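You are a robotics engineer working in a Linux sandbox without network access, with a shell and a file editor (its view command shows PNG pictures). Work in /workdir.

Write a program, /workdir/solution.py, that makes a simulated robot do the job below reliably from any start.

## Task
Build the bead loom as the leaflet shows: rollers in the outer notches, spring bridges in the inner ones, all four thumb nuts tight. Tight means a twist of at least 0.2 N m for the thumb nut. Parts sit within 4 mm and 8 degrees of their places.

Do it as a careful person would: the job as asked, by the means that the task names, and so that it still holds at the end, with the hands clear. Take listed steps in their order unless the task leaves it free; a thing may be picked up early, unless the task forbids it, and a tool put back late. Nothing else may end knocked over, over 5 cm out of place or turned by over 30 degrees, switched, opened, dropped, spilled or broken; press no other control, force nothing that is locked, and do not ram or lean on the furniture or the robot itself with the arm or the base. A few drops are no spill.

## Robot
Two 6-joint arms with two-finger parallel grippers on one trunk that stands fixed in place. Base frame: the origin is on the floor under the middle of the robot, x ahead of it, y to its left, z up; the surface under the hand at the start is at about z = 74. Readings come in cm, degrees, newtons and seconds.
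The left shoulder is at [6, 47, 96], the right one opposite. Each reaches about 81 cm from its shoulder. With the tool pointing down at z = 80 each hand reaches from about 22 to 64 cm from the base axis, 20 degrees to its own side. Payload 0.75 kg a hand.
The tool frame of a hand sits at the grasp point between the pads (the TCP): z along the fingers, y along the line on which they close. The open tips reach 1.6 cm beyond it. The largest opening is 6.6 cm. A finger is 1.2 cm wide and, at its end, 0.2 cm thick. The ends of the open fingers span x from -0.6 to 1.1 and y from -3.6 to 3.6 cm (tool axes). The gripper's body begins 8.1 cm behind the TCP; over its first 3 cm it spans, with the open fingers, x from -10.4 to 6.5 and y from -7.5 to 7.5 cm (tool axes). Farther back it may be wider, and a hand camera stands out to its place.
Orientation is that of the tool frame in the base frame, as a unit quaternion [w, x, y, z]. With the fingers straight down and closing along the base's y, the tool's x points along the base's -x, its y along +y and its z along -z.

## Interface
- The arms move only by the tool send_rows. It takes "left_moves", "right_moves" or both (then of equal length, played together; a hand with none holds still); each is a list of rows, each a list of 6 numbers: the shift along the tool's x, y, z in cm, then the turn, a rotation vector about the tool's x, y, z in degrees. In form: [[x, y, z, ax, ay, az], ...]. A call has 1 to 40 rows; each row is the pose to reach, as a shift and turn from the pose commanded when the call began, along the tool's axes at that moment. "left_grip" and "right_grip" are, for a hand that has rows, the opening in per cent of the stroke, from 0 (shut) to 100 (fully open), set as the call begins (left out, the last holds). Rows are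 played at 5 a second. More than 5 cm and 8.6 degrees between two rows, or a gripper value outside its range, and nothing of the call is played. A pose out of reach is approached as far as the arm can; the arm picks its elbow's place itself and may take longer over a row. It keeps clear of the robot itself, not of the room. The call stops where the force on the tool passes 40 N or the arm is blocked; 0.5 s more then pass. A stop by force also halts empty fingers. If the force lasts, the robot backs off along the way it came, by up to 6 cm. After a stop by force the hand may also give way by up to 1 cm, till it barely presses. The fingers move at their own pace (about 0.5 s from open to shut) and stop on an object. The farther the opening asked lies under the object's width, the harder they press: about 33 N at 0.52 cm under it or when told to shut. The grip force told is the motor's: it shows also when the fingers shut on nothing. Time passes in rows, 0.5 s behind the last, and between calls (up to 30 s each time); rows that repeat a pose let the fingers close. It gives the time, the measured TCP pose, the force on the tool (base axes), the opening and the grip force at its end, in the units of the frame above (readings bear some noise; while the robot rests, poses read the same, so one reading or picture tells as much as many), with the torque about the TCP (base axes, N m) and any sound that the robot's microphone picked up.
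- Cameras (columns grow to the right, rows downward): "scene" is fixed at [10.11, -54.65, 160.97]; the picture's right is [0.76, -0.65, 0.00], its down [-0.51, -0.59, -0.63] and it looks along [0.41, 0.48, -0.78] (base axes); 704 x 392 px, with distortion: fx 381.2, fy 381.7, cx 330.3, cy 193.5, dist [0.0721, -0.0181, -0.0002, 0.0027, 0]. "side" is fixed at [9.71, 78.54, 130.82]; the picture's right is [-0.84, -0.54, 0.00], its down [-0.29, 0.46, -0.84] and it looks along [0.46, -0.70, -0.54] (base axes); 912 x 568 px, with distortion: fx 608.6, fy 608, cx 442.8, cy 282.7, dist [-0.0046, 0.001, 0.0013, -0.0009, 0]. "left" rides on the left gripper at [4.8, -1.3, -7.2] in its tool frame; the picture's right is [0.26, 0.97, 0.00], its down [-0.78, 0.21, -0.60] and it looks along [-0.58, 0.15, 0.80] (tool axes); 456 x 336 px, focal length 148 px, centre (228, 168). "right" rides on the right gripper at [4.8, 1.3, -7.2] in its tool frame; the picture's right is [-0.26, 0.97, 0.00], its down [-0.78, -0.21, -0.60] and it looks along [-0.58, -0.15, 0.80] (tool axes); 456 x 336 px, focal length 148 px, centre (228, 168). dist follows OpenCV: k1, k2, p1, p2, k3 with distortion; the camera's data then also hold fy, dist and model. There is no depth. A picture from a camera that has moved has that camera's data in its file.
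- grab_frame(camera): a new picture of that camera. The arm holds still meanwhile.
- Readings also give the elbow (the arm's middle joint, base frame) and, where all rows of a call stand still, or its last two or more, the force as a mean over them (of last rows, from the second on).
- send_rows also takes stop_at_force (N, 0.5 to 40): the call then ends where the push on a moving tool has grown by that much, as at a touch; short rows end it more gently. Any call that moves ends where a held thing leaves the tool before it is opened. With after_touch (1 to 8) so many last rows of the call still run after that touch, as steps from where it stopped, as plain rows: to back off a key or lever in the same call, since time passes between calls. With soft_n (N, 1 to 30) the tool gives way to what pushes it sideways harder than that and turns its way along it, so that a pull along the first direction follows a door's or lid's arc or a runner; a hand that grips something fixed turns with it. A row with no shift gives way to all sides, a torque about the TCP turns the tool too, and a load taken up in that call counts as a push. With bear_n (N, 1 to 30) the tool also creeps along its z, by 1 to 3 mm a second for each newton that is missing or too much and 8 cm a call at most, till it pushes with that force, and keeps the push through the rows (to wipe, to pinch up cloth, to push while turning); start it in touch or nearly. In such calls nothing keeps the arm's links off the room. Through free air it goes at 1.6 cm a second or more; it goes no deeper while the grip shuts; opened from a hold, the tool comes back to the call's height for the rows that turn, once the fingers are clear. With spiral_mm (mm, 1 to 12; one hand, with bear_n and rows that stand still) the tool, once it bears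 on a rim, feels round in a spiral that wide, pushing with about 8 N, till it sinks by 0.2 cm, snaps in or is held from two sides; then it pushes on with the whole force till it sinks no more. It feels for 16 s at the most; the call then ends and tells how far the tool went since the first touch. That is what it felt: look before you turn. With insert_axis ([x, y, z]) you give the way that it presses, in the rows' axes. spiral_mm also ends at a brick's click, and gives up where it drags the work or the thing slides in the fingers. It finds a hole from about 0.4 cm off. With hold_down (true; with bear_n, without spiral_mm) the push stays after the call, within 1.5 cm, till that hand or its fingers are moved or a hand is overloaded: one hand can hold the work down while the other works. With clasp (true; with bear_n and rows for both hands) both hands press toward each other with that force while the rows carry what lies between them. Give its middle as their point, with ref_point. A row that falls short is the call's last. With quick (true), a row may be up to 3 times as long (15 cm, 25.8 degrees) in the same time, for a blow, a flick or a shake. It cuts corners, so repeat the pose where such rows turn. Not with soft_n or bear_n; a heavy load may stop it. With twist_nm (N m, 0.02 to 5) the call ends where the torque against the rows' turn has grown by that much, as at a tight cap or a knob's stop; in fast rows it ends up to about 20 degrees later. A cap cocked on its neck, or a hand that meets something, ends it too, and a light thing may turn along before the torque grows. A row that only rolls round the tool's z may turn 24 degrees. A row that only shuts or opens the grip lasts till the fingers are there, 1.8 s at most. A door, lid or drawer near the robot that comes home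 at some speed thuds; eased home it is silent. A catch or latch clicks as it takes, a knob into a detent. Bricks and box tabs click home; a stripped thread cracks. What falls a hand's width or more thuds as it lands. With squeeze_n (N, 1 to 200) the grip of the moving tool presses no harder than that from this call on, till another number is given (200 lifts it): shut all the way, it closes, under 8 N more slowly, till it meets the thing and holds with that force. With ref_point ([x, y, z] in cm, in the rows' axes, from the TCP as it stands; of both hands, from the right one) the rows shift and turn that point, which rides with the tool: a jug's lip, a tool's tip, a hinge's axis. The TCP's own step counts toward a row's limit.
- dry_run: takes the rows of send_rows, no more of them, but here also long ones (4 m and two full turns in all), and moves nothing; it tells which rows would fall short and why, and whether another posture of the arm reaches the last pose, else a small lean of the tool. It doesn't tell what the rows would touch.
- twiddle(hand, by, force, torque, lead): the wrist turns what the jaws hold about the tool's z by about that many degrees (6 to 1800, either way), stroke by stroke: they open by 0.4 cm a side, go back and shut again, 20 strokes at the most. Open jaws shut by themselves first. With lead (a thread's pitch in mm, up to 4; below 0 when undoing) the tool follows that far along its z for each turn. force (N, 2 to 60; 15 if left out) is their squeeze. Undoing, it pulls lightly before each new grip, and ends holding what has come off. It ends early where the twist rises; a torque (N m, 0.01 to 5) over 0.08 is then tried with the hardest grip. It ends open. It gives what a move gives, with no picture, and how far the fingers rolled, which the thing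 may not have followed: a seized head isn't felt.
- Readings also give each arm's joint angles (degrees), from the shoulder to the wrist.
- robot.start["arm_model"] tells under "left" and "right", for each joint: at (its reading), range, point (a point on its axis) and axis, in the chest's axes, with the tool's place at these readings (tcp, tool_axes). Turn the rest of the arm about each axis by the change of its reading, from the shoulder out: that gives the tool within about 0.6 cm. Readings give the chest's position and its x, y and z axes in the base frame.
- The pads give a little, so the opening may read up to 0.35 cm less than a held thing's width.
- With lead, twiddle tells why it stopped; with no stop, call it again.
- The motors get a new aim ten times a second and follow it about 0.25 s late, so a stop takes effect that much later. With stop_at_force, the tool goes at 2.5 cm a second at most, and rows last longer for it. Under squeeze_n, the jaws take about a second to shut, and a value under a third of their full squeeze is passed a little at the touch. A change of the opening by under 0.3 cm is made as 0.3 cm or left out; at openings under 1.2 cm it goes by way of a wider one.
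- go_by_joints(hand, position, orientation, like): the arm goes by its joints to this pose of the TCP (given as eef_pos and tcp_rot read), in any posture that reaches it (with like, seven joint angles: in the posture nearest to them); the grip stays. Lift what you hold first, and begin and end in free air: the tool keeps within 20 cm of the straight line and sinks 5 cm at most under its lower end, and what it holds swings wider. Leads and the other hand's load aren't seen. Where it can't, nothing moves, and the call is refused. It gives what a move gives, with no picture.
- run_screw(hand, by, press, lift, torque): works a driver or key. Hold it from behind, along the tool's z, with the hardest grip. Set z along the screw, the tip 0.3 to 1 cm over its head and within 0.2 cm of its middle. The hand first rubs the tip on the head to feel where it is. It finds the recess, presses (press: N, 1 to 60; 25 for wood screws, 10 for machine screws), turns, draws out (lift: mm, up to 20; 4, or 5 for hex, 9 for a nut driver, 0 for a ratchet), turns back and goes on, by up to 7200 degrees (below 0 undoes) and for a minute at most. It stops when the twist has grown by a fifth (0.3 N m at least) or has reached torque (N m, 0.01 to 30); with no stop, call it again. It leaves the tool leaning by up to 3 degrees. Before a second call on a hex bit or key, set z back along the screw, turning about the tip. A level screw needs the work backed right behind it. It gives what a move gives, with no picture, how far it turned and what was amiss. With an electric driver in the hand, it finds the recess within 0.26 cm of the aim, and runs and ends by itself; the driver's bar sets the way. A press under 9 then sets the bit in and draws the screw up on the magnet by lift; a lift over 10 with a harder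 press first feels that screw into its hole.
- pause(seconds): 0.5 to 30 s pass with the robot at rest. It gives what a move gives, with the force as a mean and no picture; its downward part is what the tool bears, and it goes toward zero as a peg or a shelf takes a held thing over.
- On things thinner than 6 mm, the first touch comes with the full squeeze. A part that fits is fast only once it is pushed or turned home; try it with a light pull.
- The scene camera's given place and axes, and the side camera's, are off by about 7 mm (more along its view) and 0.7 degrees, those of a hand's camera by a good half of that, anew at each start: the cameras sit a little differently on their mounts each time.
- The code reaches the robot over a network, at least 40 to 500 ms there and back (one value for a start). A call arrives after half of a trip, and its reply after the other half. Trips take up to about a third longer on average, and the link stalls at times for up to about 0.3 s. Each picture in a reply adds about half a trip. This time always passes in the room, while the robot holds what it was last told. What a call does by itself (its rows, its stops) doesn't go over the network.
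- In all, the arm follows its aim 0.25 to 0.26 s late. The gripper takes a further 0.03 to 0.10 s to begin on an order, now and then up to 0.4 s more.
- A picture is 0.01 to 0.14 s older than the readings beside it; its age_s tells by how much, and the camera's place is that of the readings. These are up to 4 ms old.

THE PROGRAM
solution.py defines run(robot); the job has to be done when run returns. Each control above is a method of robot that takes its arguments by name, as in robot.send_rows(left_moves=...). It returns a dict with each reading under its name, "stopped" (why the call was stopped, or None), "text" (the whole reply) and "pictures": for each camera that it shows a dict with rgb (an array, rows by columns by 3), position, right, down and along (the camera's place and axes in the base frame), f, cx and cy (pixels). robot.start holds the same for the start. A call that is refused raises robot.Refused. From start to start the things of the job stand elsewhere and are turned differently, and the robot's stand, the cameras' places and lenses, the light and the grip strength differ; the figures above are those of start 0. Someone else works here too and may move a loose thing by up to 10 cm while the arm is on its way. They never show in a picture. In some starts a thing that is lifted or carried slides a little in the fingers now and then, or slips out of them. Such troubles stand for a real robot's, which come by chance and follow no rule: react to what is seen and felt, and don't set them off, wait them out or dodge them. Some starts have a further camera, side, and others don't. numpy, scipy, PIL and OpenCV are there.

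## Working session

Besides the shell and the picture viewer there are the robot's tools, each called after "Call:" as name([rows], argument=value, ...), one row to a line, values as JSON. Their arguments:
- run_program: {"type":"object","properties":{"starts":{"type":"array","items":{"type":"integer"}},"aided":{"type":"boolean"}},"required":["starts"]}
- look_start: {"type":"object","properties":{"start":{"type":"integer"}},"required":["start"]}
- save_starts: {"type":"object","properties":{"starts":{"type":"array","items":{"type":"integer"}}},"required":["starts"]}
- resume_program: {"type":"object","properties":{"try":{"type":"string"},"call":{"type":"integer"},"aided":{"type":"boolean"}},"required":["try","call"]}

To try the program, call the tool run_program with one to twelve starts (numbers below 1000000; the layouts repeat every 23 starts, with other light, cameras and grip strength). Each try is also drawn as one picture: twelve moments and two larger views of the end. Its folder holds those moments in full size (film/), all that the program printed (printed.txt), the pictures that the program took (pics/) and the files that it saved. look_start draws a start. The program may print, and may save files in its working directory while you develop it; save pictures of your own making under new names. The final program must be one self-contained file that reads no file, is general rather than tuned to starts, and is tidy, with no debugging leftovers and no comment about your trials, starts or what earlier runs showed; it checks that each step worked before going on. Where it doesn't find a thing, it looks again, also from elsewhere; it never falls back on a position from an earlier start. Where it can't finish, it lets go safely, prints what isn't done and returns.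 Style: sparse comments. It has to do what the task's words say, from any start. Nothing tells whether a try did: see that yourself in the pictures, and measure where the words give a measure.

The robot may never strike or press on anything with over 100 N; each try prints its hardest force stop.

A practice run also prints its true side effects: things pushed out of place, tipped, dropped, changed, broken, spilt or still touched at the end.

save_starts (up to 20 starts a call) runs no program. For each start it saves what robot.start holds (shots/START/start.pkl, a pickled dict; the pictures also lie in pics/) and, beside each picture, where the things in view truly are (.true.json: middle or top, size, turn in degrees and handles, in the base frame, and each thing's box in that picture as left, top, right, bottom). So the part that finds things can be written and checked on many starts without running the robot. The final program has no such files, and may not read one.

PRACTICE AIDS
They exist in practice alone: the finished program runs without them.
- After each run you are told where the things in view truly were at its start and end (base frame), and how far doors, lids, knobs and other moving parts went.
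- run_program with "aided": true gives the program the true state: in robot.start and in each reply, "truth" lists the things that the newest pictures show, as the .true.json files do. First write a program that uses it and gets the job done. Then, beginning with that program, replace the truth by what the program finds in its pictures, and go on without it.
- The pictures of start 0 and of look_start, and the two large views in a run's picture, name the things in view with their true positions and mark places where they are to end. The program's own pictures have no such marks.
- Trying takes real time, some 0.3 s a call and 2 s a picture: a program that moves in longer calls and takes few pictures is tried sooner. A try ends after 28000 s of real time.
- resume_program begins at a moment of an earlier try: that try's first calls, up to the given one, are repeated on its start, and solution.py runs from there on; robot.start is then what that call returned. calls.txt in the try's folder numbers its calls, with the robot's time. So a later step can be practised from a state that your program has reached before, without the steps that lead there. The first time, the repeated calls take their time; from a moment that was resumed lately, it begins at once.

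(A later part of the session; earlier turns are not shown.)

Call:
run_program(starts=[208,209,211,212,216,219,221,222,223,224,225,226], aided=true)

```text
start 208: the program ran to its end; ended at 1686 s after 993 calls; force stops 0; side effects: none; picture: runs/043_start208/film.png
truly, at the start (base frame, cm): loom base middle [48.4, 4.8, 78.4], turned -161.0 degrees; warp roller middle [42.4, 60.1, 75.1], turned -115.0 degrees; spring bridge middle [44.5, 40.0, 76.3], turned -90.0 degrees; loom cheek middle [57.0, 32.3, 77.5], turned -90.0 degrees; clamp bar middle [52.8, 34.4, 75.3], turned -68.0 degrees; loom cheek middle [56.9, 44.7, 77.5], turned -45.0 degrees; clamp bar middle [44.7, 32.9, 75.3], turned -117.0 degrees; warp roller middle [47.5, -33.4, 75.1], turned 101.0 degrees; spring bridge middle [44.5, -23.0, 76.3], turned -90.0 degrees; loom cheek middle [57.0, -15.3, 77.5], turned -90.0 degrees; clamp bar middle [51.7, -17.1, 75.3], turned 73.0 degrees; loom cheek middle [57.0, -25.7, 77.5], turned -90.0 degrees; clamp bar middle [45.6, -10.5, 75.3], turned -7.0 degrees; thumb nut middle [28.7, 25.7, 74.7], turned 138.0 degrees; thumb nut middle [38.0, 32.7, 75.5], turned -124.0 degrees; thumb nut middle [35.6, -22.5, 74.8], turned 95.0 degrees
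truly, at the end (base frame, cm): loom base middle [32.4, 7.5, 78.4], turned -96.0 degrees; warp roller middle [33.7, 19.2, 80.0], turned -96.0 degrees; spring bridge middle [33.4, 15.5, 81.1], turned -96.0 degrees; loom cheek middle [38.3, 16.9, 78.2], turned -95.0 degrees; clamp bar middle [28.7, 17.9, 81.0], turned -93.0 degrees; loom cheek middle [28.7, 17.9, 78.2], turned -96.0 degrees; clamp bar middle [38.2, 17.0, 81.0], turned 86.0 degrees; warp roller middle [31.3, -4.2, 80.0], turned 84.0 degrees; spring bridge middle [31.6, -0.6, 81.1], turned -96.0 degrees; loom cheek middle [36.2, -3.0, 78.2], turned -96.0 degrees; clamp bar middle [26.6, -2.0, 81.0], turned 85.0 degrees; loom cheek middle [26.6, -1.9, 78.2], turned -96.0 degrees; clamp bar middle [36.2, -2.9, 81.0], turned 85.0 degrees; thumb nut middle [28.7, 17.9, 82.3], turned 125.0 degrees; thumb nut middle [38.3, 16.9, 82.3], turned 160.0 degrees; thumb nut middle [36.2, -3.0, 82.3], turned 158.0 degrees
The loom is built and all four nuts are tight.
seated ccccrrbbbbbbnnnn cpu 96 ['236104']

start 209: the program ran to its end; ended at 2200 s after 1248 calls; force stops 0; side effects: none; picture: runs/043_start209/film.png
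truly, at the start (base frame, cm): loom base middle [51.1, -0.2, 78.4], turned -32.0 degrees; warp roller middle [49.5, 35.0, 75.9], turned -90.0 degrees; spring bridge middle [44.5, 22.5, 76.3], turned 149.0 degrees; loom cheek middle [62.0, 22.3, 77.5], turned -90.0 degrees; clamp bar middle [56.3, 22.3, 75.3], turned -90.0 degrees; loom cheek middle [74.0, 35.1, 76.7], turned -158.0 degrees; clamp bar middle [50.8, 22.3, 75.3], turned -90.0 degrees; warp roller middle [35.0, -49.0, 75.1], turned 39.0 degrees; spring bridge middle [49.1, -33.3, 76.3], turned -92.0 degrees; loom cheek middle [62.7, -17.8, 76.7], turned -158.0 degrees; clamp bar middle [40.9, -20.9, 74.9], turned 81.0 degrees; loom cheek middle [64.2, -37.0, 77.5], turned -90.0 degrees; clamp bar middle [55.3, -38.3, 75.3], turned -173.0 degrees; thumb nut middle [34.2, 20.2, 74.7], turned -7.0 degrees; thumb nut middle [61.2, 38.5, 75.1], turned -93.0 degrees; thumb nut middle [58.4, -25.6, 75.5], turned 13.0 degrees
truly, at the end (base frame, cm): loom base middle [37.6, 1.2, 78.4], turned -92.0 degrees; warp roller middle [38.1, 13.0, 80.0], turned -92.0 degrees; spring bridge middle [37.9, 9.4, 81.1], turned 88.0 degrees; loom cheek middle [33.1, 11.4, 78.2], turned -92.0 degrees; clamp bar middle [42.7, 11.1, 81.0], turned -92.0 degrees; loom cheek middle [42.7, 11.1, 78.2], turned 88.0 degrees; clamp bar middle [33.1, 11.4, 81.0], turned -91.0 degrees; warp roller middle [37.4, -10.6, 80.0], turned 89.0 degrees; spring bridge middle [37.3, -6.9, 81.1], turned -91.0 degrees; loom cheek middle [42.1, -8.9, 78.2], turned -92.0 degrees; clamp bar middle [42.1, -8.9, 81.0], turned 89.0 degrees; loom cheek middle [32.6, -8.6, 78.2], turned -92.0 degrees; clamp bar middle [32.5, -8.6, 81.0], turned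 -89.0 degrees; thumb nut middle [33.1, 11.4, 82.3], turned -28.0 degrees; thumb nut middle [42.7, 11.1, 82.3], turned -163.0 degrees; thumb nut middle [32.5, -8.6, 82.3], turned 32.0 degrees
Again: the fingers did not close on the bar
Again: no loose nut is in sight
The loom is built and all four nuts are tight.
seated ccccrrbbbbbbnnnn cpu 150 ['242824']

start 211: the program ran to its end; ended at 1877 s after 1125 calls; force stops 0; side effects: none; picture: runs/043_start211/film.png
truly, at the start (base frame, cm): loom base middle [44.6, -0.2, 78.4], turned -21.0 degrees; warp roller middle [44.5, 35.0, 75.9], turned -90.0 degrees; spring bridge middle [44.5, 30.0, 76.3], turned -90.0 degrees; loom cheek middle [57.0, 22.3, 77.5], turned -90.0 degrees; clamp bar middle [51.3, 22.3, 75.3], turned -90.0 degrees; loom cheek middle [57.3, 29.4, 77.5], turned -17.0 degrees; clamp bar middle [35.3, 30.9, 74.5], turned -90.0 degrees; warp roller middle [44.5, -38.0, 75.9], turned -90.0 degrees; spring bridge middle [35.2, -31.7, 76.1], turned -91.0 degrees; loom cheek middle [69.4, -35.9, 76.7], turned 1.0 degrees; clamp bar middle [35.8, -20.4, 74.9], turned -89.0 degrees; loom cheek middle [57.0, -35.7, 77.5], turned -90.0 degrees; clamp bar middle [45.8, -19.8, 75.2], turned 43.0 degrees; thumb nut middle [30.8, 15.0, 74.7], turned 171.0 degrees; thumb nut middle [40.0, 24.9, 75.5], turned 90.0 degrees; thumb nut middle [39.6, -26.4, 75.5], turned 173.0 degrees
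truly, at the end (base frame, cm): loom base middle [36.7, 0.9, 78.4], turned -86.0 degrees; warp roller middle [35.9, 12.7, 80.0], turned -86.0 degrees; spring bridge middle [36.1, 9.0, 81.1], turned -86.0 degrees; loom cheek middle [31.3, 10.6, 78.2], turned -86.0 degrees; clamp bar middle [31.3, 10.6, 81.0], turned -87.0 degrees; loom cheek middle [40.9, 11.2, 78.2], turned -87.0 degrees; clamp bar middle [40.8, 11.3, 81.0], turned -87.0 degrees; warp roller middle [37.6, -10.9, 80.0], turned -87.0 degrees; spring bridge middle [37.1, -7.2, 81.1], turned -87.0 degrees; loom cheek middle [42.2, -8.8, 78.2], turned 93.0 degrees; clamp bar middle [42.1, -8.8, 81.0], turned -87.0 degrees; loom cheek middle [32.6, -9.3, 78.2], turned -87.0 degrees; clamp bar middle [32.5, -9.3, 81.0], turned 93.0 degrees; thumb nut middle [40.9, 11.2, 82.3], turned 139.0 degrees; thumb nut middle [31.3, 10.6, 82.3], turned 55.0 degrees; thumb nut middle [32.6, -9.4, 82.3], turned -176.0 degrees
Again: the hand did not get there: stopped in row 31 (left hand): the held thing left the tool; the commanded pose is now the measured one
Again: the bar is no longer where it was
The loom is built and all four nuts are tight.
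seated ccccrrbbbbbbnnnn cpu 121 ['235628']

start 212: the program ran to its end; ended at 1873 s after 973 calls; force stops 0; side effects: none; picture: runs/043_start212/film.png
truly, at the start (base frame, cm): loom base middle [43.5, -2.1, 78.4], turned 164.0 degrees; warp roller middle [45.0, 36.1, 75.9], turned -89.0 degrees; spring bridge middle [45.1, 31.1, 76.3], turned -89.0 degrees; loom cheek middle [57.8, 23.7, 77.5], turned -89.0 degrees; clamp bar middle [52.1, 23.6, 75.3], turned -89.0 degrees; loom cheek middle [70.1, 35.6, 76.7], turned -57.0 degrees; clamp bar middle [43.5, 23.1, 75.3], turned -108.0 degrees; warp roller middle [44.5, -38.0, 75.9], turned -90.0 degrees; spring bridge middle [44.5, -33.0, 76.3], turned -90.0 degrees; loom cheek middle [58.5, -31.5, 77.5], turned 171.0 degrees; clamp bar middle [55.5, -36.6, 75.3], turned 164.0 degrees; loom cheek middle [66.9, -38.3, 76.7], turned 137.0 degrees; clamp bar middle [49.0, -22.4, 75.3], turned 12.0 degrees; thumb nut middle [59.1, 15.7, 74.7], turned 58.0 degrees; thumb nut middle [35.7, 25.4, 74.7], turned -115.0 degrees; thumb nut middle [36.7, -19.1, 74.9], turned -159.0 degrees
truly, at the end (base frame, cm): loom base middle [37.7, 0.6, 78.4], turned 86.0 degrees; warp roller middle [38.7, 12.4, 80.0], turned -94.0 degrees; spring bridge middle [38.5, 8.7, 81.1], turned -94.0 degrees; loom cheek middle [33.7, 10.9, 78.2], turned -94.0 degrees; clamp bar middle [43.3, 10.2, 81.0], turned -94.0 degrees; loom cheek middle [43.3, 10.2, 78.2], turned 86.0 degrees; clamp bar middle [33.7, 10.9, 81.0], turned -94.0 degrees; warp roller middle [37.0, -11.2, 80.0], turned -94.0 degrees; spring bridge middle [37.0, -7.5, 81.1], turned -95.0 degrees; loom cheek middle [32.2, -9.0,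 78.2], turned -94.0 degrees; clamp bar middle [41.7, -9.7, 81.0], turned -93.0 degrees; loom cheek middle [41.8, -9.7, 78.2], turned -94.0 degrees; clamp bar middle [32.2, -8.9, 81.0], turned 84.0 degrees; thumb nut middle [43.3, 10.2, 82.3], turned -1.0 degrees; thumb nut middle [33.7, 11.0, 82.3], turned -178.0 degrees; thumb nut middle [41.7, -9.7, 82.3], turned 146.0 degrees
The loom is built and all four nuts are tight.
seated ccccrrbbbbbbnnnn cpu 102 ['236116']

start 216: the program ran to its end; ended at 1901 s after 1211 calls; force stops 0; side effects: none; picture: runs/043_start216/film.png
truly, at the start (base frame, cm): loom base middle [39.7, -2.1, 78.4], turned 126.0 degrees; warp roller middle [53.4, 35.4, 75.9], turned -114.0 degrees; spring bridge middle [44.5, 30.0, 76.3], turned -90.0 degrees; loom cheek middle [57.1, 27.7, 77.5], turned 140.0 degrees; clamp bar middle [44.9, 24.2, 75.3], turned 93.0 degrees; loom cheek middle [67.9, 34.6, 76.7], turned 56.0 degrees; clamp bar middle [35.3, 23.5, 74.5], turned -90.0 degrees; warp roller middle [44.5, -38.0, 75.9], turned -90.0 degrees; spring bridge middle [44.5, -33.0, 76.3], turned -90.0 degrees; loom cheek middle [57.5, -21.1, 77.5], turned 74.0 degrees; clamp bar middle [51.1, -22.4, 75.3], turned -86.0 degrees; loom cheek middle [58.4, -32.4, 77.5], turned -42.0 degrees; clamp bar middle [42.5, -26.9, 75.3], turned -5.0 degrees; thumb nut middle [33.5, 17.2, 74.7], turned 49.0 degrees; thumb nut middle [40.5, 22.2, 75.5], turned -15.0 degrees; thumb nut middle [35.5, -30.9, 74.8], turned 42.0 degrees
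truly, at the end (base frame, cm): loom base middle [35.4, -0.4, 78.4], turned 92.0 degrees; warp roller middle [35.1, 11.5, 80.0], turned -88.0 degrees; spring bridge middle [35.2, 7.7, 81.1], turned -88.0 degrees; loom cheek middle [30.2, 9.4, 78.2], turned 92.0 degrees; clamp bar middle [30.1, 9.5, 81.0], turned 92.0 degrees; loom cheek middle [39.8, 9.8, 78.2], turned -88.0 degrees; clamp bar middle [39.8, 9.8, 81.0], turned -88.0 degrees; warp roller middle [36.0, -12.2, 80.0], turned -88.0 degrees; spring bridge middle [35.6, -8.5, 81.1], turned -88.0 degrees; loom cheek middle [40.5, -10.2, 78.2], turned 93.0 degrees; clamp bar middle [40.6, -10.1, 81.0], turned -86.0 degrees; loom cheek middle [31.0, -10.5, 78.2], turned 92.0 degrees; clamp bar middle [31.0, -10.6, 81.0], turned 92.0 degrees; thumb nut middle [30.2, 9.4, 82.3], turned 39.0 degrees; thumb nut middle [39.8, 9.8, 82.3], turned -81.0 degrees; thumb nut middle [40.6, -10.2, 82.3], turned 79.0 degrees
The loom is built and all four nuts are tight.
seated ccccrrbbbbbbnnnn cpu 103 ['234576']

start 219: the program ran to its end; ended at 2491 s after 1319 calls; force stops 0; side effects: none; picture: runs/043_start219/film.png
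truly, at the start (base frame, cm): loom base middle [40.7, -1.3, 78.4], turned 48.0 degrees; warp roller middle [44.5, 35.0, 75.9], turned -90.0 degrees; spring bridge middle [37.6, 27.2, 76.3], turned 82.0 degrees; loom cheek middle [57.0, 22.3, 77.5], turned -90.0 degrees; clamp bar middle [51.8, 24.5, 75.3], turned -14.0 degrees; loom cheek middle [73.1, 32.7, 76.7], turned -48.0 degrees; clamp bar middle [56.0, 32.8, 75.3], turned -49.0 degrees; warp roller middle [44.5, -38.0, 75.9], turned -90.0 degrees; spring bridge middle [44.5, -33.0, 76.3], turned -90.0 degrees; loom cheek middle [57.0, -25.3, 77.5], turned -90.0 degrees; clamp bar middle [52.7, -26.4, 75.3], turned 74.0 degrees; loom cheek middle [64.6, -39.2, 76.7], turned 25.0 degrees; clamp bar middle [49.0, -19.4, 74.9], turned 2.0 degrees; thumb nut middle [44.4, 16.4, 75.0], turned -173.0 degrees; thumb nut middle [35.6, 37.4, 74.8], turned -146.0 degrees; thumb nut middle [38.8, -19.6, 75.2], turned 129.0 degrees
truly, at the end (base frame, cm): loom base middle [36.0, -0.3, 78.4], turned 79.0 degrees; warp roller middle [38.4, 11.3, 80.0], turned -101.0 degrees; spring bridge middle [37.7, 7.7, 81.1], turned 79.0 degrees; loom cheek middle [33.2, 10.4, 78.2], turned -101.0 degrees; clamp bar middle [33.2, 10.4, 81.0], turned -103.0 degrees; loom cheek middle [42.7, 8.6, 78.2], turned -101.0 degrees; clamp bar middle [42.7, 8.6, 81.0], turned -101.0 degrees; warp roller middle [33.9, -12.0, 80.0], turned -101.0 degrees; spring bridge middle [34.4, -8.3, 81.1], turned -101.0 degrees; loom cheek middle [29.4, -9.2, 78.2], turned -101.0 degrees; clamp bar middle [29.3, -9.2, 81.0], turned 79.0 degrees; loom cheek middle [38.8, -11.1, 78.2], turned 79.0 degrees; clamp bar middle [38.8, -11.1, 81.0],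 turned 80.0 degrees; thumb nut middle [42.6, 8.6, 82.3], turned 140.0 degrees; thumb nut middle [33.2, 10.4, 82.3], turned 156.0 degrees; thumb nut middle [38.8, -11.0, 82.3], turned 84.0 degrees
Again: the fingers did not close on the bar
Again: no loose nut is in sight
The loom is built and all four nuts are tight.
seated ccccrrbbbbbbnnnn cpu 138 ['242484']

start 221: the program ran to its end; ended at 2140 s after 1179 calls; force stops 0; side effects: none; picture: runs/043_start221/film.png
truly, at the start (base frame, cm): loom base middle [45.1, 7.6, 78.4], turned -23.0 degrees; warp roller middle [37.3, 50.3, 75.1], turned -74.0 degrees; spring bridge middle [44.5, 40.0, 76.3], turned -90.0 degrees; loom cheek middle [57.9, 35.3, 77.5], turned 26.0 degrees; clamp bar middle [50.1, 34.7, 75.3], turned 76.0 degrees; loom cheek middle [77.1, 43.7, 76.7], turned -108.0 degrees; clamp bar middle [45.8, 32.3, 75.3], turned -90.0 degrees; warp roller middle [40.4, -29.4, 75.9], turned -94.0 degrees; spring bridge middle [45.7, -22.1, 76.3], turned -93.0 degrees; loom cheek middle [58.4, -18.2, 77.5], turned -5.0 degrees; clamp bar middle [51.0, -9.4, 75.3], turned -86.0 degrees; loom cheek middle [58.2, -28.1, 77.5], turned -13.0 degrees; clamp bar middle [47.3, -14.5, 75.3], turned -93.0 degrees; thumb nut middle [35.0, 23.6, 74.7], turned 176.0 degrees; thumb nut middle [53.3, 48.5, 75.1], turned 110.0 degrees; thumb nut middle [42.2, -18.1, 75.5], turned -8.0 degrees
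truly, at the end (base frame, cm): loom base middle [34.1, 6.6, 78.4], turned -88.0 degrees; warp roller middle [33.8, 18.4, 80.0], turned -87.0 degrees; spring bridge middle [33.7, 14.7, 81.1], turned -88.0 degrees; loom cheek middle [28.9, 16.3, 78.2], turned -88.0 degrees; clamp bar middle [38.5, 16.7, 81.0], turned -89.0 degrees; loom cheek middle [38.5, 16.7, 78.2], turned -88.0 degrees; clamp bar middle [28.9, 16.3, 81.0], turned -88.0 degrees; warp roller middle [34.6, -5.2, 80.0], turned -88.0 degrees; spring bridge middle [34.6, -1.5, 81.1], turned -88.0 degrees; loom cheek middle [39.3, -3.2, 78.2], turned 92.0 degrees; clamp bar middle [39.3, -3.3, 81.0], turned -88.0 degrees; loom cheek middle [29.7, -3.6, 78.2], turned 92.0 degrees; clamp bar middle [29.7, -3.6, 81.0], turned -88.0 degrees; thumb nut middle [28.9, 16.4, 82.3], turned -172.0 degrees; thumb nut middle [38.5, 16.8, 82.3], turned 99.0 degrees; thumb nut middle [29.7, -3.6, 82.3], turned 3.0 degrees
Again: the nut has shifted in the fingers
The loom is built and all four nuts are tight.
seated ccccrrbbbbbbnnnn cpu 153 ['238940']

start 222: the program ran to its end; ended at 1817 s after 1196 calls; force stops 0; side effects: none; picture: runs/043_start222/film.png
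truly, at the start (base frame, cm): loom base middle [44.4, -4.1, 78.4], turned -175.0 degrees; warp roller middle [47.0, 43.6, 75.1], turned 94.0 degrees; spring bridge middle [44.5, 30.0, 76.3], turned -90.0 degrees; loom cheek middle [57.9, 24.2, 77.5], turned -144.0 degrees; clamp bar middle [49.4, 24.3, 75.3], turned -96.0 degrees; loom cheek middle [57.2, 36.0, 77.5], turned -62.0 degrees; clamp bar middle [45.8, 22.3, 75.3], turned -90.0 degrees; warp roller middle [44.5, -38.0, 75.9], turned -90.0 degrees; spring bridge middle [44.5, -33.0, 76.3], turned -90.0 degrees; loom cheek middle [57.0, -22.6, 77.5], turned -145.0 degrees; clamp bar middle [51.3, -25.3, 75.3], turned -90.0 degrees; loom cheek middle [66.5, -35.8, 76.7], turned 142.0 degrees; clamp bar middle [45.8, -25.3, 75.3], turned -90.0 degrees; thumb nut middle [51.3, 16.1, 74.9], turned -107.0 degrees; thumb nut middle [35.7, 25.1, 75.0], turned -40.0 degrees; thumb nut middle [40.3, -20.5, 75.5], turned 6.0 degrees
truly, at the end (base frame, cm): loom base middle [38.3, 1.0, 78.4], turned -98.0 degrees; warp roller middle [40.2, 12.6, 80.0], turned 82.0 degrees; spring bridge middle [39.4, 9.0, 81.1], turned -98.0 degrees; loom cheek middle [44.6, 10.2, 78.2], turned 82.0 degrees; clamp bar middle [44.6, 10.2, 81.0], turned -100.0 degrees; loom cheek middle [35.0, 11.5, 78.2], turned -98.0 degrees; clamp bar middle [35.0, 11.6, 81.0], turned -98.0 degrees; warp roller middle [36.7, -10.7, 80.0], turned -99.0 degrees; spring bridge middle [37.1, -7.0, 81.1], turned -99.0 degrees; loom cheek middle [32.1, -8.2, 78.2], turned -99.0 degrees; clamp bar middle [32.1, -8.2, 81.0], turned -100.0 degrees; loom cheek middle [41.6, -9.6, 78.2], turned 81.0 degrees; clamp bar middle [41.6, -9.6, 81.0], turned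 -98.0 degrees; thumb nut middle [44.5, 10.2, 82.3], turned -134.0 degrees; thumb nut middle [35.0, 11.6, 82.3], turned -96.0 degrees; thumb nut middle [41.6, -9.6, 82.3], turned 28.0 degrees
The loom is built and all four nuts are tight.
seated ccccrrbbbbbbnnnn cpu 110 ['237040']

start 223: the program ran to its end; ended at 2290 s after 1177 calls; force stops 0; side effects: none; picture: runs/043_start223/film.png
truly, at the start (base frame, cm): loom base middle [42.9, -1.5, 78.4], turned -24.0 degrees; warp roller middle [45.5, 34.1, 75.9], turned -87.0 degrees; spring bridge middle [45.8, 29.1, 76.3], turned -87.0 degrees; loom cheek middle [58.7, 22.2, 77.5], turned -87.0 degrees; clamp bar middle [53.0, 21.8, 75.3], turned -87.0 degrees; loom cheek middle [58.2, 36.0, 77.5], turned 152.0 degrees; clamp bar middle [46.2, 21.8, 75.3], turned 95.0 degrees; warp roller middle [45.6, -38.8, 75.9], turned -89.0 degrees; spring bridge middle [45.5, -33.8, 76.3], turned -89.0 degrees; loom cheek middle [57.9, -25.9, 77.5], turned -89.0 degrees; clamp bar middle [52.2, -26.0, 75.3], turned -89.0 degrees; loom cheek middle [71.0, -37.7, 76.7], turned 66.0 degrees; clamp bar middle [46.7, -26.1, 75.3], turned -89.0 degrees; thumb nut middle [31.2, 19.1, 74.7], turned -58.0 degrees; thumb nut middle [41.6, 23.7, 75.5], turned 93.0 degrees; thumb nut middle [40.8, -23.5, 75.5], turned 91.0 degrees
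truly, at the end (base frame, cm): loom base middle [36.2, 0.3, 78.4], turned -81.0 degrees; warp roller middle [34.4, 11.9, 80.0], turned -81.0 degrees; spring bridge middle [35.0, 8.3, 81.1], turned -81.0 degrees; loom cheek middle [39.3, 10.9, 78.2], turned -81.0 degrees; clamp bar middle [30.0, 9.4, 81.0], turned -81.0 degrees; loom cheek middle [29.9, 9.4, 78.2], turned 99.0 degrees; clamp bar middle [39.4, 10.9, 81.0], turned 98.0 degrees; warp roller middle [38.2, -11.4, 80.0], turned -81.0 degrees; spring bridge middle [37.5, -7.8, 81.1], turned -81.0 degrees; loom cheek middle [33.1, -10.3, 78.2], turned -81.0 degrees; clamp bar middle [42.5, -8.8, 81.0], turned 99.0 degrees; loom cheek middle [42.6, -8.9, 78.2], turned 99.0 degrees; clamp bar middle [33.1, -10.3, 81.0], turned -81.0 degrees; thumb nut middle [29.9, 9.4, 82.3], turned -87.0 degrees; thumb nut middle [39.4, 10.9, 82.3], turned 52.0 degrees; thumb nut middle [42.5, -8.9, 82.3], turned 126.0 degrees
Again: the hand did not get there: stopped in row 27 (left hand): the held thing left the tool; the commanded pose is now the measured one
The loom is built and all four nuts are tight.
seated ccccrrbbbbbbnnnn cpu 102 ['236312']

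start 224: the program ran to its end; ended at 1723 s after 1045 calls; force stops 0; side effects: none; picture: runs/043_start224/film.png
truly, at the start (base frame, cm): loom base middle [51.4, -4.6, 78.4], turned 33.0 degrees; warp roller middle [49.5, 35.0, 75.9], turned -90.0 degrees; spring bridge middle [49.5, 30.0, 76.3], turned -90.0 degrees; loom cheek middle [62.0, 22.3, 77.5], turned -90.0 degrees; clamp bar middle [56.6, 25.7, 75.3], turned -15.0 degrees; loom cheek middle [70.4, 34.9, 76.7], turned 86.0 degrees; clamp bar middle [50.8, 22.3, 75.3], turned -90.0 degrees; warp roller middle [40.7, -39.9, 75.7], turned -99.0 degrees; spring bridge middle [49.5, -33.0, 76.3], turned -90.0 degrees; loom cheek middle [62.0, -25.3, 77.5], turned -90.0 degrees; clamp bar middle [53.4, -22.9, 75.3], turned -176.0 degrees; loom cheek middle [64.7, -38.5, 77.5], turned 72.0 degrees; clamp bar middle [60.1, -31.5, 75.3], turned -3.0 degrees; thumb nut middle [59.3, 13.2, 74.7], turned -141.0 degrees; thumb nut middle [43.0, 24.3, 75.5], turned 150.0 degrees; thumb nut middle [43.4, -22.4, 75.5], turned -166.0 degrees
truly, at the end (base frame, cm): loom base middle [38.0, -0.1, 78.4], turned 86.0 degrees; warp roller middle [39.0, 11.6, 80.0], turned -94.0 degrees; spring bridge middle [38.5, 7.9, 81.1], turned -94.0 degrees; loom cheek middle [33.9, 10.1, 78.2], turned -94.0 degrees; clamp bar middle [33.9, 10.2, 81.0], turned -94.0 degrees; loom cheek middle [43.5, 9.5, 78.2], turned 86.0 degrees; clamp bar middle [43.5, 9.5, 81.0], turned -94.0 degrees; warp roller middle [37.2, -11.9, 80.0], turned -94.0 degrees; spring bridge middle [37.4, -8.2, 81.1], turned -94.0 degrees; loom cheek middle [42.1, -10.4, 78.2], turned 86.0 degrees; clamp bar middle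 [32.5, -9.8, 81.0], turned -94.0 degrees; loom cheek middle [32.5, -9.7, 78.2], turned -94.0 degrees; clamp bar middle [42.1, -10.4, 81.0], turned 87.0 degrees; thumb nut middle [43.4, 9.5, 82.3], turned -164.0 degrees; thumb nut middle [33.9, 10.2, 82.3], turned 123.0 degrees; thumb nut middle [32.5, -9.8, 82.3], turned -162.0 degrees
Again: the fingers did not close on the bar
The loom is built and all four nuts are tight.
seated ccccrrbbbbbbnnnn cpu 108 ['240336']

start 225: the program ran to its end; ended at 1572 s after 1016 calls; force stops 0; side effects: none; picture: runs/043_start225/film.png
truly, at the start (base frame, cm): loom base middle [48.3, 4.5, 78.4], turned -31.0 degrees; warp roller middle [49.2, 41.7, 75.9], turned -85.0 degrees; spring bridge middle [49.6, 36.7, 76.3], turned -85.0 degrees; loom cheek middle [64.0, 29.7, 77.5], turned -167.0 degrees; clamp bar middle [57.0, 29.6, 75.3], turned -85.0 degrees; loom cheek middle [61.8, 40.5, 77.5], turned -85.0 degrees; clamp bar middle [51.5, 29.1, 75.3], turned -85.0 degrees; warp roller middle [51.2, -34.1, 75.7], turned 171.0 degrees; spring bridge middle [43.1, -33.7, 76.1], turned 178.0 degrees; loom cheek middle [62.0, -27.5, 77.5], turned 51.0 degrees; clamp bar middle [39.6, -23.0, 74.8], turned -86.0 degrees; loom cheek middle [72.6, -31.9, 76.7], turned -154.0 degrees; clamp bar middle [50.2, -19.5, 75.3], turned 40.0 degrees; thumb nut middle [53.9, 20.8, 74.7], turned 73.0 degrees; thumb nut middle [45.5, 31.2, 75.5], turned 95.0 degrees; thumb nut middle [60.6, -16.5, 75.5], turned -176.0 degrees
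truly, at the end (base frame, cm): loom base middle [35.9, 5.8, 78.4], turned -97.0 degrees; warp roller middle [37.5, 17.5, 80.0], turned -97.0 degrees; spring bridge middle [37.0, 13.8, 81.1], turned -97.0 degrees; loom cheek middle [42.0, 15.1, 78.2], turned 83.0 degrees; clamp bar middle [32.4, 16.2, 81.0], turned -99.0 degrees; loom cheek middle [32.5, 16.3, 78.2], turned -97.0 degrees; clamp bar middle [42.0, 15.1, 81.0], turned -96.0 degrees; warp roller middle [34.7, -5.9, 80.0], turned 83.0 degrees; spring bridge middle [34.9, -2.3, 81.1], turned 83.0 degrees; loom cheek middle [30.0, -3.5, 78.2], turned 83.0 degrees; clamp bar middle [39.5, -4.7, 81.0], turned -95.0 degrees; loom cheek middle [39.5, -4.7, 78.2], turned -97.0 degrees; clamp bar middle [30.0, -3.5, 81.0], turned 82.0 degrees; thumb nut middle [42.0, 15.1, 82.3], turned 56.0 degrees; thumb nut middle [32.4, 16.3, 82.3], turned 65.0 degrees; thumb nut middle [29.9, -3.5, 82.3], turned -161.0 degrees
The loom is built and all four nuts are tight.
seated ccccrrbbbbbbnnnn cpu 99 ['234788']

start 226: the program ran to its end; ended at 2235 s after 1260 calls; force stops 0; side effects: none; picture: runs/043_start226/film.png
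truly, at the start (base frame, cm): loom base middle [50.4, -0.3, 78.4], turned -128.0 degrees; warp roller middle [49.5, 35.0, 75.9], turned -90.0 degrees; spring bridge middle [49.5, 30.0, 76.3], turned -90.0 degrees; loom cheek middle [62.0, 22.3, 77.5], turned -90.0 degrees; clamp bar middle [56.3, 24.3, 75.3], turned 32.0 degrees; loom cheek middle [72.1, 35.7, 76.7], turned 89.0 degrees; clamp bar middle [50.8, 22.3, 75.3], turned -90.0 degrees; warp roller middle [49.5, -38.0, 75.9], turned -90.0 degrees; spring bridge middle [42.5, -32.7, 76.3], turned 87.0 degrees; loom cheek middle [62.6, -21.7, 77.5], turned -116.0 degrees; clamp bar middle [58.0, -25.3, 75.3], turned 93.0 degrees; loom cheek middle [69.9, -38.5, 76.7], turned 110.0 degrees; clamp bar middle [50.8, -25.3, 75.3], turned -90.0 degrees; thumb nut middle [45.0, 19.7, 75.5], turned 90.0 degrees; thumb nut middle [45.0, 24.9, 75.5], turned 90.0 degrees; thumb nut middle [51.8, -19.0, 74.8], turned 177.0 degrees
truly, at the end (base frame, cm): loom base middle [39.3, 1.8, 78.4], turned -95.0 degrees; warp roller middle [40.2, 13.6, 80.0], turned -95.0 degrees; spring bridge middle [39.8, 9.9, 81.1], turned -94.0 degrees; loom cheek middle [35.3, 12.1, 78.2], turned 85.0 degrees; clamp bar middle [35.3, 12.1, 81.0], turned -94.0 degrees; loom cheek middle [44.9, 11.4, 78.2], turned 85.0 degrees; clamp bar middle [44.9, 11.4, 81.0], turned -94.0 degrees; warp roller middle [38.5, -10.0, 80.0], turned -95.0 degrees; spring bridge middle [38.5, -6.3, 81.1], turned 85.0 degrees; loom cheek middle [33.7, -7.7, 78.2], turned 85.0 degrees; clamp bar middle [43.3, -8.5, 81.0], turned 85.0 degrees; loom cheek middle [43.3, -8.5, 78.2], turned 85.0 degrees; clamp bar middle [33.7, -7.7, 81.0], turned -93.0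 degrees; thumb nut middle [35.3, 12.2, 82.3], turned 41.0 degrees; thumb nut middle [44.9, 11.4, 82.3], turned 61.0 degrees; thumb nut middle [43.3, -8.6, 82.3], turned -89.0 degrees
Again: the fingers did not close on the nut
Again: no loose nut is in sight
The loom is built and all four nuts are tight.
seated ccccrrbbbbbbnnnn cpu 140 ['243276']
```

```bash
cd /workdir; for d in runs/043_*; do echo == $d; grep -v -e LAG -e checkpoint -e "push err" -e misfit -e " seen " -e SEATED $d/dev.txt | grep -B3 -A2 "TROUBLE" | sed 's/stretch.*//;s/fix .*//;s/; the commanded.*//' | cut -c1-130 ; done; grep -h NUT runs/043_*/dev.txt | sed 's/.*True//;s/truth.*//' | python3 -c "
import sys
for l in sys.stdin:
    a=eval(l.split('base')[0]);print(a[-1],max(a),len(a),end=' | ')"
```

```text
== runs/043_start208
== runs/043_start209
[487 874s] inspect bar [ 40.35 -21.26  75.26] up [-0.01 -0.08  1.  ] moved [0.68 3.97] 
[487 874s] take right bar tilt 4 cost 0 w 1.8 q [ 39. -46.  92.  -6.  42. -38.]
[495 886s]   closed at 3.09 for 1.8
[495 886s] TROUBLE the fingers did not close on the bar
[539 965s] survey 16 base [ 38.97  -0.24 -88.82] 
[544 983s] inspect bar [ 37.49 -20.72  74.55] up [0. 0. 1.] moved [0.07 0.44] 
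--
[826 1459s]   held [-0.08 -0.05 -0.39 -0.75 10.24  0.26] support [41. 47.] fill 0.92 open 2.42
[833 1479s]   > send_rows {'bear_n': 6, 'spiral_mm': 4} | the left tool went since the first touch: [0.59, -0.3, -0.54] / stopped 
[834 1479s]   held [-0.17  0.02  0.2   0.05  8.08 -0.04] support [35. 49.] fill 0.72 open 2.41
[843 1492s] TROUBLE no loose nut is in sight
[886 1568s] survey 16 base [ 38.88   1.62 -90.65] 
[891 1592s] inspect nut [49.74  9.58 74.66] up [-0.01  0.   -1.  ] moved [0.07 1.35] 
== runs/043_start211
[44 74s] survey 16 base [ 44.04   0.52 -20.48] 
[55 108s]   > send_rows {} | stopped in row 31 (left hand): the held thing left the tool
[55 108s] DRAG [32, 32] [0.55, 0.55] [(0.0, [2.2, -2.6, -0.2], 10), (0.53, [-1.6, -1.3, -1.7], 10)]
[55 108s] TROUBLE the hand did not get there: stopped in row 31 (left hand): the held thing left the tool
[103 187s] survey 16 base [ 38.08   0.57 -80.76] 
[107 206s] inspect cheek [56.02 23.19 77.48] up [ 0.01 -0.01  1.  ] moved [  0.1 179.8] 
--
[354 601s] take left bar tilt 1 cost 6 w 1.8 q [-29. -35.  68.   0.  55.  60.]
[362 610s]   held [-0.02  0.01  0.11 -0.69  0.28 -0.43] support [77. 89.] fill 0.92 open 1.75
[387 654s] inspect bar [ 45.6  -18.89  75.15] up [0.19 0.24 0.95] moved [0.08 0.9 ] 
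[387 654s] TROUBLE the bar is no longer where it was
[431 728s] survey 16 base [ 38.05   0.57 -80.24] 
[435 749s] inspect bar [ 54.05 -14.79  74.6 ] up [-0.02 -0.    1.  ] moved [0.12 1.19] 
== runs/043_start212
== runs/043_start216
== runs/043_start219
[456 882s] inspect bar [ 49.32 -18.82  75.09] up [ 0.03 -0.01  1.  ] moved [  0.57 178.78] 
[456 882s] take right bar tilt 2 cost 6 w 1.8 q [ 33. -32.  63.  -2.  58.  31.]
[464 896s]   closed at 2.69 for 1.8
[464 896s] TROUBLE the fingers did not close on the bar
[508 982s] survey 16 base [37.76 -1.29 86.73] 
[513 1001s] inspect bar [ 49.13 -16.44  74.59] up [-0. -0.  1.] moved [0.14 1.43] 
--
[820 1586s] NUT [-10.   -4.8] True [0.08, 0.04, 0.01, 0.01, 0.03, 0.06, 0.13, 0.21, 0.32, 0.31, 0.27, 0.22, 0.21, 0.12, 0.11, 0.03
[885 1709s]   > send_rows {'twist_nm': 0.15} | stopped in row 18 (right hand): the torque grew by the amount asked
[959 1831s] NUT [-10.    4.8] True [0.06, 0.05, 0.07, 0.03, 0.07, 0.0, 0.29, 0.22, 0.1, 0.14, 0.11, 0.1, 0.06, 0.07, 0.2, 0.26, 0.
[959 1831s] TROUBLE no loose nut is in sight
[1002 1925s] survey 16 base [36.12 -2.25 82.6 ] 
[1007 1942s] inspect nut [44.39 16.34 75.05] up [-0.05  0.47  0.88] moved [ 0.22 41.27] 
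== runs/043_start221
[779 1449s] take left nut tilt 20 cost 0 w 2.54 q [ 10. -38.  78. -25.  53. 115.]
[788 1460s]   held [ 0.09 -0.02 -0.06 -0.29 -0.31 -0.05] support [37. 45.] fill 0.98 open 2.44
[798 1477s]   held [ 0.15  0.01 -0.45  0.24 40.11  0.01] support [43. 50.] fill 0.99 open 2.44
[798 1477s] TROUBLE the nut has shifted in the fingers
[799 1480s] set_down [47.32 14.15 74.23] [-0.   -0.34  0.94] tilt 0
[849 1571s] survey 16 base [ 35.13   7.36 -87.91] 
== runs/043_start222
== runs/043_start223
[44 91s] survey 16 base [ 42.96  -1.08 -23.45] 
[57 134s]   > send_rows {} | stopped in row 27 (left hand): the held thing left the tool
[57 134s] DRAG [33, 33] [0.55, 0.55] [(0.0, [-0.1, 0.0, -0.7], 10), (0.55, [-1.4, -0.2, -2.0], 9)]
[57 134s] TROUBLE the hand did not get there: stopped in row 27 (left hand): the held thing left the tool
[105 233s] survey 16 base [ 38.83  -0.54 -70.01] 
[109 253s] inspect cheek [57.66 36.83 77.42] up [-0.01 -0.01  1.  ] moved [0.08 0.78] 
== runs/043_start224
[388 652s] inspect bar [ 53.48 -22.51  75.4 ] up [-0. -0.  1.] moved [0.1  0.27] 
[388 652s] take right bar tilt 0 cost 0 w 1.8 q [ 27. -28.  55.   0.  63.  23.]
[393 659s]   closed at 3.08 for 1.8
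[393 659s] TROUBLE the fingers did not close on the bar
[437 734s] survey 16 base [39.2   0.34 88.37] 
[441 753s] inspect bar [ 51.95 -30.77  75.45] up [-0.01 -0.01  1.  ] moved [0.13 0.39] 
== runs/043_start225
== runs/043_start226
[694 1236s]   held [ 0.03 -0.01  0.06 -0.17  0.3   0.04] support [42. 45.] fill 0.99 open 2.42
[701 1260s]   > send_rows {'bear_n': 6, 'spiral_mm': 4} | the right tool went since the first touch: [-0.16, 0.68, -0.9] / stopped
[742 1312s] NUT [-10.   -4.8] False [] base moved [-0.07 -0.08 -0.04] truth (array([ 7.41,  1.51, -5.6 ]), 7.0, 180)
[742 1312s] TROUBLE the fingers did not close on the nut
[787 1395s] survey 16 base [39.01 -0.12 87.99] 
[787 1395s] TROUBLE no loose nut is in sight
[829 1478s] survey 16 base [39.05 -0.12 88.1 ] 
[834 1512s] inspect nut [42.09 -2.88 76.6 ] up [ 0. -0.  1.] moved [  1.44 179.96] 
0.38 0.38 21 | 0.34 0.35 21 | 0.42 0.42 18 | 0.43 0.43 9 | 0.37 0.38 21 | 0.37 0.37 32 | 0.39 0.39 15 | 0.39 0.39 12 | 0.27 0.38 36 | 0.2 0.35 21 | 0.16 0.37 36 | 0.17 0.35 21 | 0.43 0.43 17 | 0.41 0.41 11 | 0.41 0.41 17 | 0.4 0.4 14 | 0.14 0.33 51 | 0.24 0.34 51 | 0.13 0.31 51 | 0.17 0.31 51 | 0.25 0.33 51 | 0.21 0.35 51 | 0.22 0.3 51 | 0.2 0.36 51 | 0.41 0.41 24 | 0.34 0.34 21 | 0.39 0.39 16 | 0.09 0.35 21 | 0.28 0.34 51 | 0.19 0.33 21 | 0.39 0.39 15 | 0.33 0.33 36 | 0.1 0.32 51 | 0.23 0.29 51 | 0.04 0.31 51 | 0.31 0.31 21 | 0.43 0.43 17 | 0.4 0.4 10 | 0.43 0.43 16 | 0.39 0.39 18 | 0.4 0.4 9 | 0.41 0.41 14 | 0.43 0.43 20 | 0.4 0.4 21 | Traceback (most recent call last):
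  File "<string>", line 4, in <module>
    a=eval(l.split('base')[0]);print(a[-1],max(a),len(a),end=' | ')
  File "<string>", line 1
    [742 1312s] NUT [-10.   -4.8] False [] 
            ^
SyntaxError: invalid decimal literal
```

```bash
cd /workdir; sed -n '/^\[826 /,/^\[843 /p' runs/043_start209/dev.txt | cut -c1-260; sed -n '/^\[68[5-9] /,/^\[742 /p' runs/043_start226/dev.txt | cut -c1-260; grep -h "since the first touch" runs/043_*/dev.txt runs/036_*/dev.txt | sed 's/.*touch: //;s/ \/ stopped in row . (.* hand): / /;s/; the comm.*//' | cut -c1-40 | tr '\n' ';'
```

```text
[826 1459s]   held [-0.08 -0.05 -0.39 -0.75 10.24  0.26] support [41. 47.] fill 0.92 open 2.42
[826 1459s]     misfit [ 0.16  0.17  1.41 -1.37  9.25  0.42] F [0.5, 0.3, 5.8]
[831 1466s]     misfit [ 0.13  0.12  1.42  0.47 -0.54  0.27] F [-1.1, 1.7, 8.0]
[832 1468s]     misfit [ 0.23  0.19  1.39  0.73 -0.9   0.41] F [-2.3, 1.8, 11.6]
[833 1479s]   > send_rows {'bear_n': 6, 'spiral_mm': 4} | the left tool went since the first touch: [0.59, -0.3, -0.54] / stopped in row 2 (left hand): it sank and bears again, or is held from two sides; the commanded pose is now the measured one
[834 1479s]   held [-0.17  0.02  0.2   0.05  8.08 -0.04] support [35. 49.] fill 0.72 open 2.41
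[834 1479s]     misfit [ 0.77  0.86  0.75 -1.79  6.85  0.42] F [-1.4, 1.2, 2.7]
[835 1482s]     misfit [ 0.45  0.41  0.89  0.87 -0.72 -0.05] F [9.0, -7.5, 0.7]
[836 1482s]     misfit [ 0.63  0.65  0.85  0.61 -0.83 -0.59] F [9.0, -7.5, 0.7]
[843 1492s]    seen nut [-0.   -0.07 -0.01  0.09 -0.12 -0.  ] 0.04 [ 9. 53.]
[689 1214s]     misfit [ 0.13 -0.04  1.47 -0.18 -0.21 -0.18] F [-2.0, -1.6, 7.7]
[690 1216s]     misfit [ 0.36 -0.2   1.34 -0.6  -0.63 -0.17] F [-0.5, 0.6, 8.1]
[691 1233s]   > send_rows {'bear_n': 6, 'spiral_mm': 4} | the right tool went since the first touch: [-0.28, -0.36, -0.47]
[692 1233s]   held [ 0.22  0.02 -0.32  0.21 19.81 -0.07] support [37. 44.] fill 1.00 open 2.42
[692 1233s]     misfit [-0.17  0.11  1.1   4.36 18.43 -0.89] F [-6.3, -7.5, 11.8]
[694 1236s]   held [ 0.03 -0.01  0.06 -0.17  0.3   0.04] support [42. 45.] fill 0.99 open 2.42
[695 1238s]    LAG right 2.6 2.5 cmd [ 40. -50.  82.  26.  34. -55.] now [ 40. -48.  82.  26.  34. -56.] sag [ 0.1 -1.6  0.   0.1  0.1  0.7]
[696 1239s]    LAG right 3.0 2.8 cmd [ 40. -51.  81.  26.  34. -54.] now [ 40. -48.  82.  26.  33. -55.] sag [ 0.1 -1.7 -0.2  0.1  0.2  0.6]
[697 1240s]    LAG right 2.8 2.7 cmd [ 40. -51.  81.  26.  34. -55.] now [ 41. -49.  82.  26.  33. -55.] sag [-0.3 -1.7 -0.3  0.   0.3  0.4]
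[699 1244s]     misfit [ 0.4   0.17  1.37 -0.2  -0.3  -0.12] F [-2.6, -1.3, 4.2]
[700 1246s]     misfit [ 0.49  0.04  1.36 -0.34 -0.71 -0.23] F [-2.3, -2.3, 8.6]
[701 1260s]   > send_rows {'bear_n': 6, 'spiral_mm': 4} | the right tool went since the first touch: [-0.16, 0.68, -0.9] / stopped in row 2 (right hand): it sank and bears again, or is held from two sides; the commanded pose is now the measured one
[702 1260s]     misfit [ 1.36  0.    0.47 -0.86 -1.68  0.68] F [1.7, 1.1, 0.8]
[703 1263s]     misfit [ 0.88  0.36  0.58 -0.37 -0.79  0.44] F [5.9, 9.4, -2.1]
[704 1263s]     misfit [ 1.3   0.05  0.55 -0.25 -0.69  1.45] F [5.9, 9.4, -2.1]
[711 1274s]    seen nut [ 0.02  0.01 -0.01  0.13  0.03 -0.  ] 0.49 [21. 52.]
[711 1274s] SEATED nut [-10.   -4.8] truth (array([ 1.57, -0.2 , -0.6 ]), -29.0, 0)
[711 1274s] checkpoint
[742 1312s] NUT [-10.   -4.8] False [] base moved [-0.07 -0.08 -0.04] truth (array([ 7.41,  1.51, -5.6 ]), 7.0, 180)
[-0.01, -0.03, -0.46];[-0.03, -0.06, -0.56] it sank and bears ;[-0.12, -0.02, -2.0] it sank and bears a;[-0.19, -0.08, -0.45];[0.59, -0.3, -0.54] it sank and bears ag;[-0.12, 0.17, -0.6] it sank and bears ag;[-0.29, 0.2, -0.37] it sank and bears ag;[0.0, 0.01, -0.42] it sank and bears aga;[-0.06, 0.13, 0.01];[-0.07, 0.67, -0.01];[0.14, 0.19, -0.71] it sank and bears ag;[0.0, -0.16, -2.01] it sank and bears ag;[0.07, 0.17, -2.01] it sank and bears ag;[-1.01, 0.56, -0.1];[-0.03, -0.1, -2.26] it sank and bears a;[-0.06, 0.08, -0.61] it sank and bears a;[-0.04, 0.15, -0.6] it sank and bears ag;[-0.64, -0.26, -0.09];[-0.28, -0.19, -2.4] it sank and bears a;[-0.06, -0.09, -0.46];[-0.23, -0.33, -0.45];[-0.14, 0.25, -7.1];[-0.03, -0.41, -2.4] it sank and bears a;[-0.05, 0.42, -2.01] it sank and bears a;[-0.02, -0.03, -1.95] it sank and bears ;[-0.05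, -0.02, -0.42] it sank and bears ;[-0.02, -0.14, -0.61] it sank and bears ;[-0.01, 0.08, -0.57] it sank and bears a;[-0.08, -0.1, -6.82] it sank and bears a;[0.04, -0.01, -1.92] it sank and bears a;[-0.09, 0.01, -0.43] it sank and bears a;[0.02, 0.03, -1.92] it sank and bears ag;[-0.3, 0.3, -0.41] it sank and bears aga;[-0.15, 0.1, -0.46];[-0.28, -0.5, -0.72] it sank and bears a;[-0.07, 0.21, -0.67] it sank and bears a;[-0.07, 0.09, -0.5];[-0.25, 0.39, -0.7] it sank and bears ag;[-0.01, 0.03, -1.92] it sank and bears a;[-0.04, -0.12, -2.13] it sank and bears ;[-0.13, 0.05, -0.82] it sank and bears a;[-0.03, -0.08, -0.68] it sank and bears ;[-0.42, 0.48, -0.72] it sank and bears a;[-1.06, 0.33, -0.34];[-0.37, -0.45, -1.04] it sank and bears ;[0.09, -0.02, -0.41] it sank and bears a;[-0.25, 0.23, -0.36] it sank and bears a;[0.36, -0.12, -6.97];[-0.06, -0.03, -2.3] it sank and bears a;[-0.01, -0.06, -0.59] it sank and bears ;[-0.28, -0.36, -0.47];[-0.16, 0.68, -0.9] it sank and bears ag;[-0.78, 0.41, -0.36];[-0.12, -0.35, -2.41] it sank and bears ;[-0.37, -0.37, -1.02] it sank and bears ;[-0.13, -0.04, -0.5];[-0.07, 0.25, -0.69] it sank and bears a;[-0.25, 0.21, -0.39] it sank and bears a;[-0.05, 0.15, -0.6] it sank and bears ag;[0.0, 0.06, -0.52] it sank and bears aga;[-0.15, -0.43, -1.0] it sank and bears a;[0.11, -0.03, -2.33] it sank and bears a;[-0.15, -0.2, -2.4] it sank and bears ag;[-0.04, 0.02, -0.56] it sank and bears a;[-0.05, 0.14, -2.08] it sank and bears a;[0.15, -0.01, -0.17];[-0.44, -0.12, -0.07];[0.02, 0.05, -0.56] it sank and bears ag;[-0.01, 0.0, -0.46] it sank and bears ag;[-0.06, -0.23, -7.22];[-0.4, 0.13, -2.41] it sank and bears ag;[-0.39, -0.05, -0.52];[-0.01, 0.04, -0.54] it sank and bears a;[-0.57, 0.55, -0.47];[0.01, -0.02, -0.41] it sank and bears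 a;[-0.02, -0.13, -2.32] it sank and bears ;[-0.02, -0.03, -2.33] it sank and bears ;[-0.22, -0.48, -0.71] it sank and bears ;
```

```bash
cd /workdir && cat > tools/t_nut.py <<'EOF'
import glob,re,sys
for f in sorted(sum([glob.glob('/workdir/runs/%s_*/dev.txt'%r) for r in sys.argv[1:]],[])):
    cur=None;out=[]
    for l in open(f):
        m=re.search(r'take \w+ nut tilt (\d+) cost (\d)',l)
        if m: cur='t%s:'%m[1];n=0
        elif cur:
            if 'misfit' in l: n+=1
            if 'spiral' in l: cur+='S'
            if 'set_down' in l: cur=None
            elif 'TROUBLE' in l: out.append(cur+'!');cur=None
            elif 'SEATED' in l: out.append(cur+str(n)+'U'*('UNSEA' in l));cur=None
    print(f.split('/')[-2][4:],*out)
EOF
python3 tools/t_nut.py 036 043;  sed -n '/^\[8[01][0-9] /,/^\[826 /p' runs/043_start209/dev.txt | cut -c1-160 | tail -12; sed -n '/^\[66[0-9] /,/^\[689 /p' runs/043_start226/dev.txt | cut -c1-160 | tail -8
```

```text
start161 t0:4 t4:5 t12:5 t0:S6
start164
start167
start168 t1:4 t0:! t1:S6 t0:4 t19:! t10:S6
start169 t0:4 t1:4 t0:5 t0:4
start171 t1:4 t0:5 t6:5 t15:6
start172 t1:5 t1:4 t0:! t3:4 t0:! t1:! t9:! t51:S6
start174 t0:4 t13:5U t6:4 t9:S6 t10:4
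start181 t0:4 t1:4 t8:5 t0:5
start182 t7:5 t0:S6 t0:4 t25:5
start183 t0:4 t0:5 t10:5 t14:S6
start192
start208 t0:S6 t0:4 t2:4 t7:4
start209 t0:5 t0:6 t3:10 t11:S9U t0:S6
start211 t0:4 t1:5 t1:S7 t3:4
start212 t1:4 t0:5 t10:7 t3:5
start216 t0:S9 t0:S6 t6:4 t3:4
start219 t1:5 t3:5 t11:4 t9:6
start221 t0:4 t0:10 t10:S7 t20:! t0:S6
start222 t1:6 t6:S6 t3:4 t10:S6
start223 t0:S6U t2:4 t0:4 t0:4 t1:4
start224 t1:4 t1:4 t0:S6 t20:S6
start225 t0:4 t1:5 t0:6 t10:6
start226 t1:5 t1:4 t7:S6 t3:SS9 t0:5
[800 1410s]    LAG right 2.6 2.8 cmd [ 53. -30.  36. -20.  88. -63.] now [ 54. -29.  38. -19.  87. -63.] sag [-1.3 -0.2 -1.5 -0.8  1.1  0.3]
[804 1416s]    seen nut [-0.03  0.05 -0.03 -0.22 -0.19  0.  ] 0.91 [23. 33.]
[804 1416s] SEATED nut [10.   4.8] truth (array([-0.02, -9.53,  0.  ]), 43.0, 0)
[804 1416s] checkpoint
[810 1429s] inspect nut [61.66 37.5  74.87] up [0.03 0.54 0.84] moved [ 0.26 18.29] fix [ 0.01 -0.34 -0.13  0.12 -0.32  0.08]
[810 1429s] take left nut tilt 11 cost 12 w 2.54 q [ -6. -25.  50. -11.  61. -47.]
[816 1442s]   closed at 2.58 for 2.54
[818 1443s]   held [ 0.    0.03 -0.35  0.52  0.12 -0.08] support [33. 52.] fill 0.97 open 2.58
[820 1450s]     misfit [ 0.4   0.2   3.33  0.65  0.16 -0.01] F [-1.4, 1.2, 1.2]
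[824 1456s]     misfit [ 0.13  0.29  1.49  0.83 -0.63  0.25] F [1.3, -0.2, 6.4]
[825 1459s]     misfit [ 0.22  0.23  1.03  0.64 -0.73  0.06] F [0.5, 0.3, 5.8]
[826 1459s]   held [-0.08 -0.05 -0.39 -0.75 10.24  0.26] support [41. 47.] fill 0.92 open 2.42
[669 1183s]    seen nut [-0.04 -0.06 -0.01  0.1   0.14  0.  ] 0.96 [27. 44.]
[669 1183s] SEATED nut [-10.    4.8] truth (array([19.98,  0.03,  0.  ]), -32.0, 0)
[669 1183s] checkpoint
[674 1192s] inspect nut [ 51.   -19.    74.54] up [ 0.02 -0.21  0.98] moved [0.17 3.92] fix [-0.05  0.08 -0.11  0.06 -0.18  0.12]
[674 1192s] take right nut tilt 3 cost 0 w 2.54 q [ 33. -28.  57.  -3.  62. -56.]
[680 1201s]   held [ 0.07  0.   -0.24 -0.13 -0.46  0.01] support [38. 44.] fill 0.96 open 2.5
[682 1205s]     misfit [ 0.11  0.15  2.69 -0.24  0.32  0.62] F [1.9, 2.2, 0.7]
[689 1214s]     misfit [ 0.13 -0.04  1.47 -0.18 -0.21 -0.18] F [-2.0, -1.6, 7.7]
```

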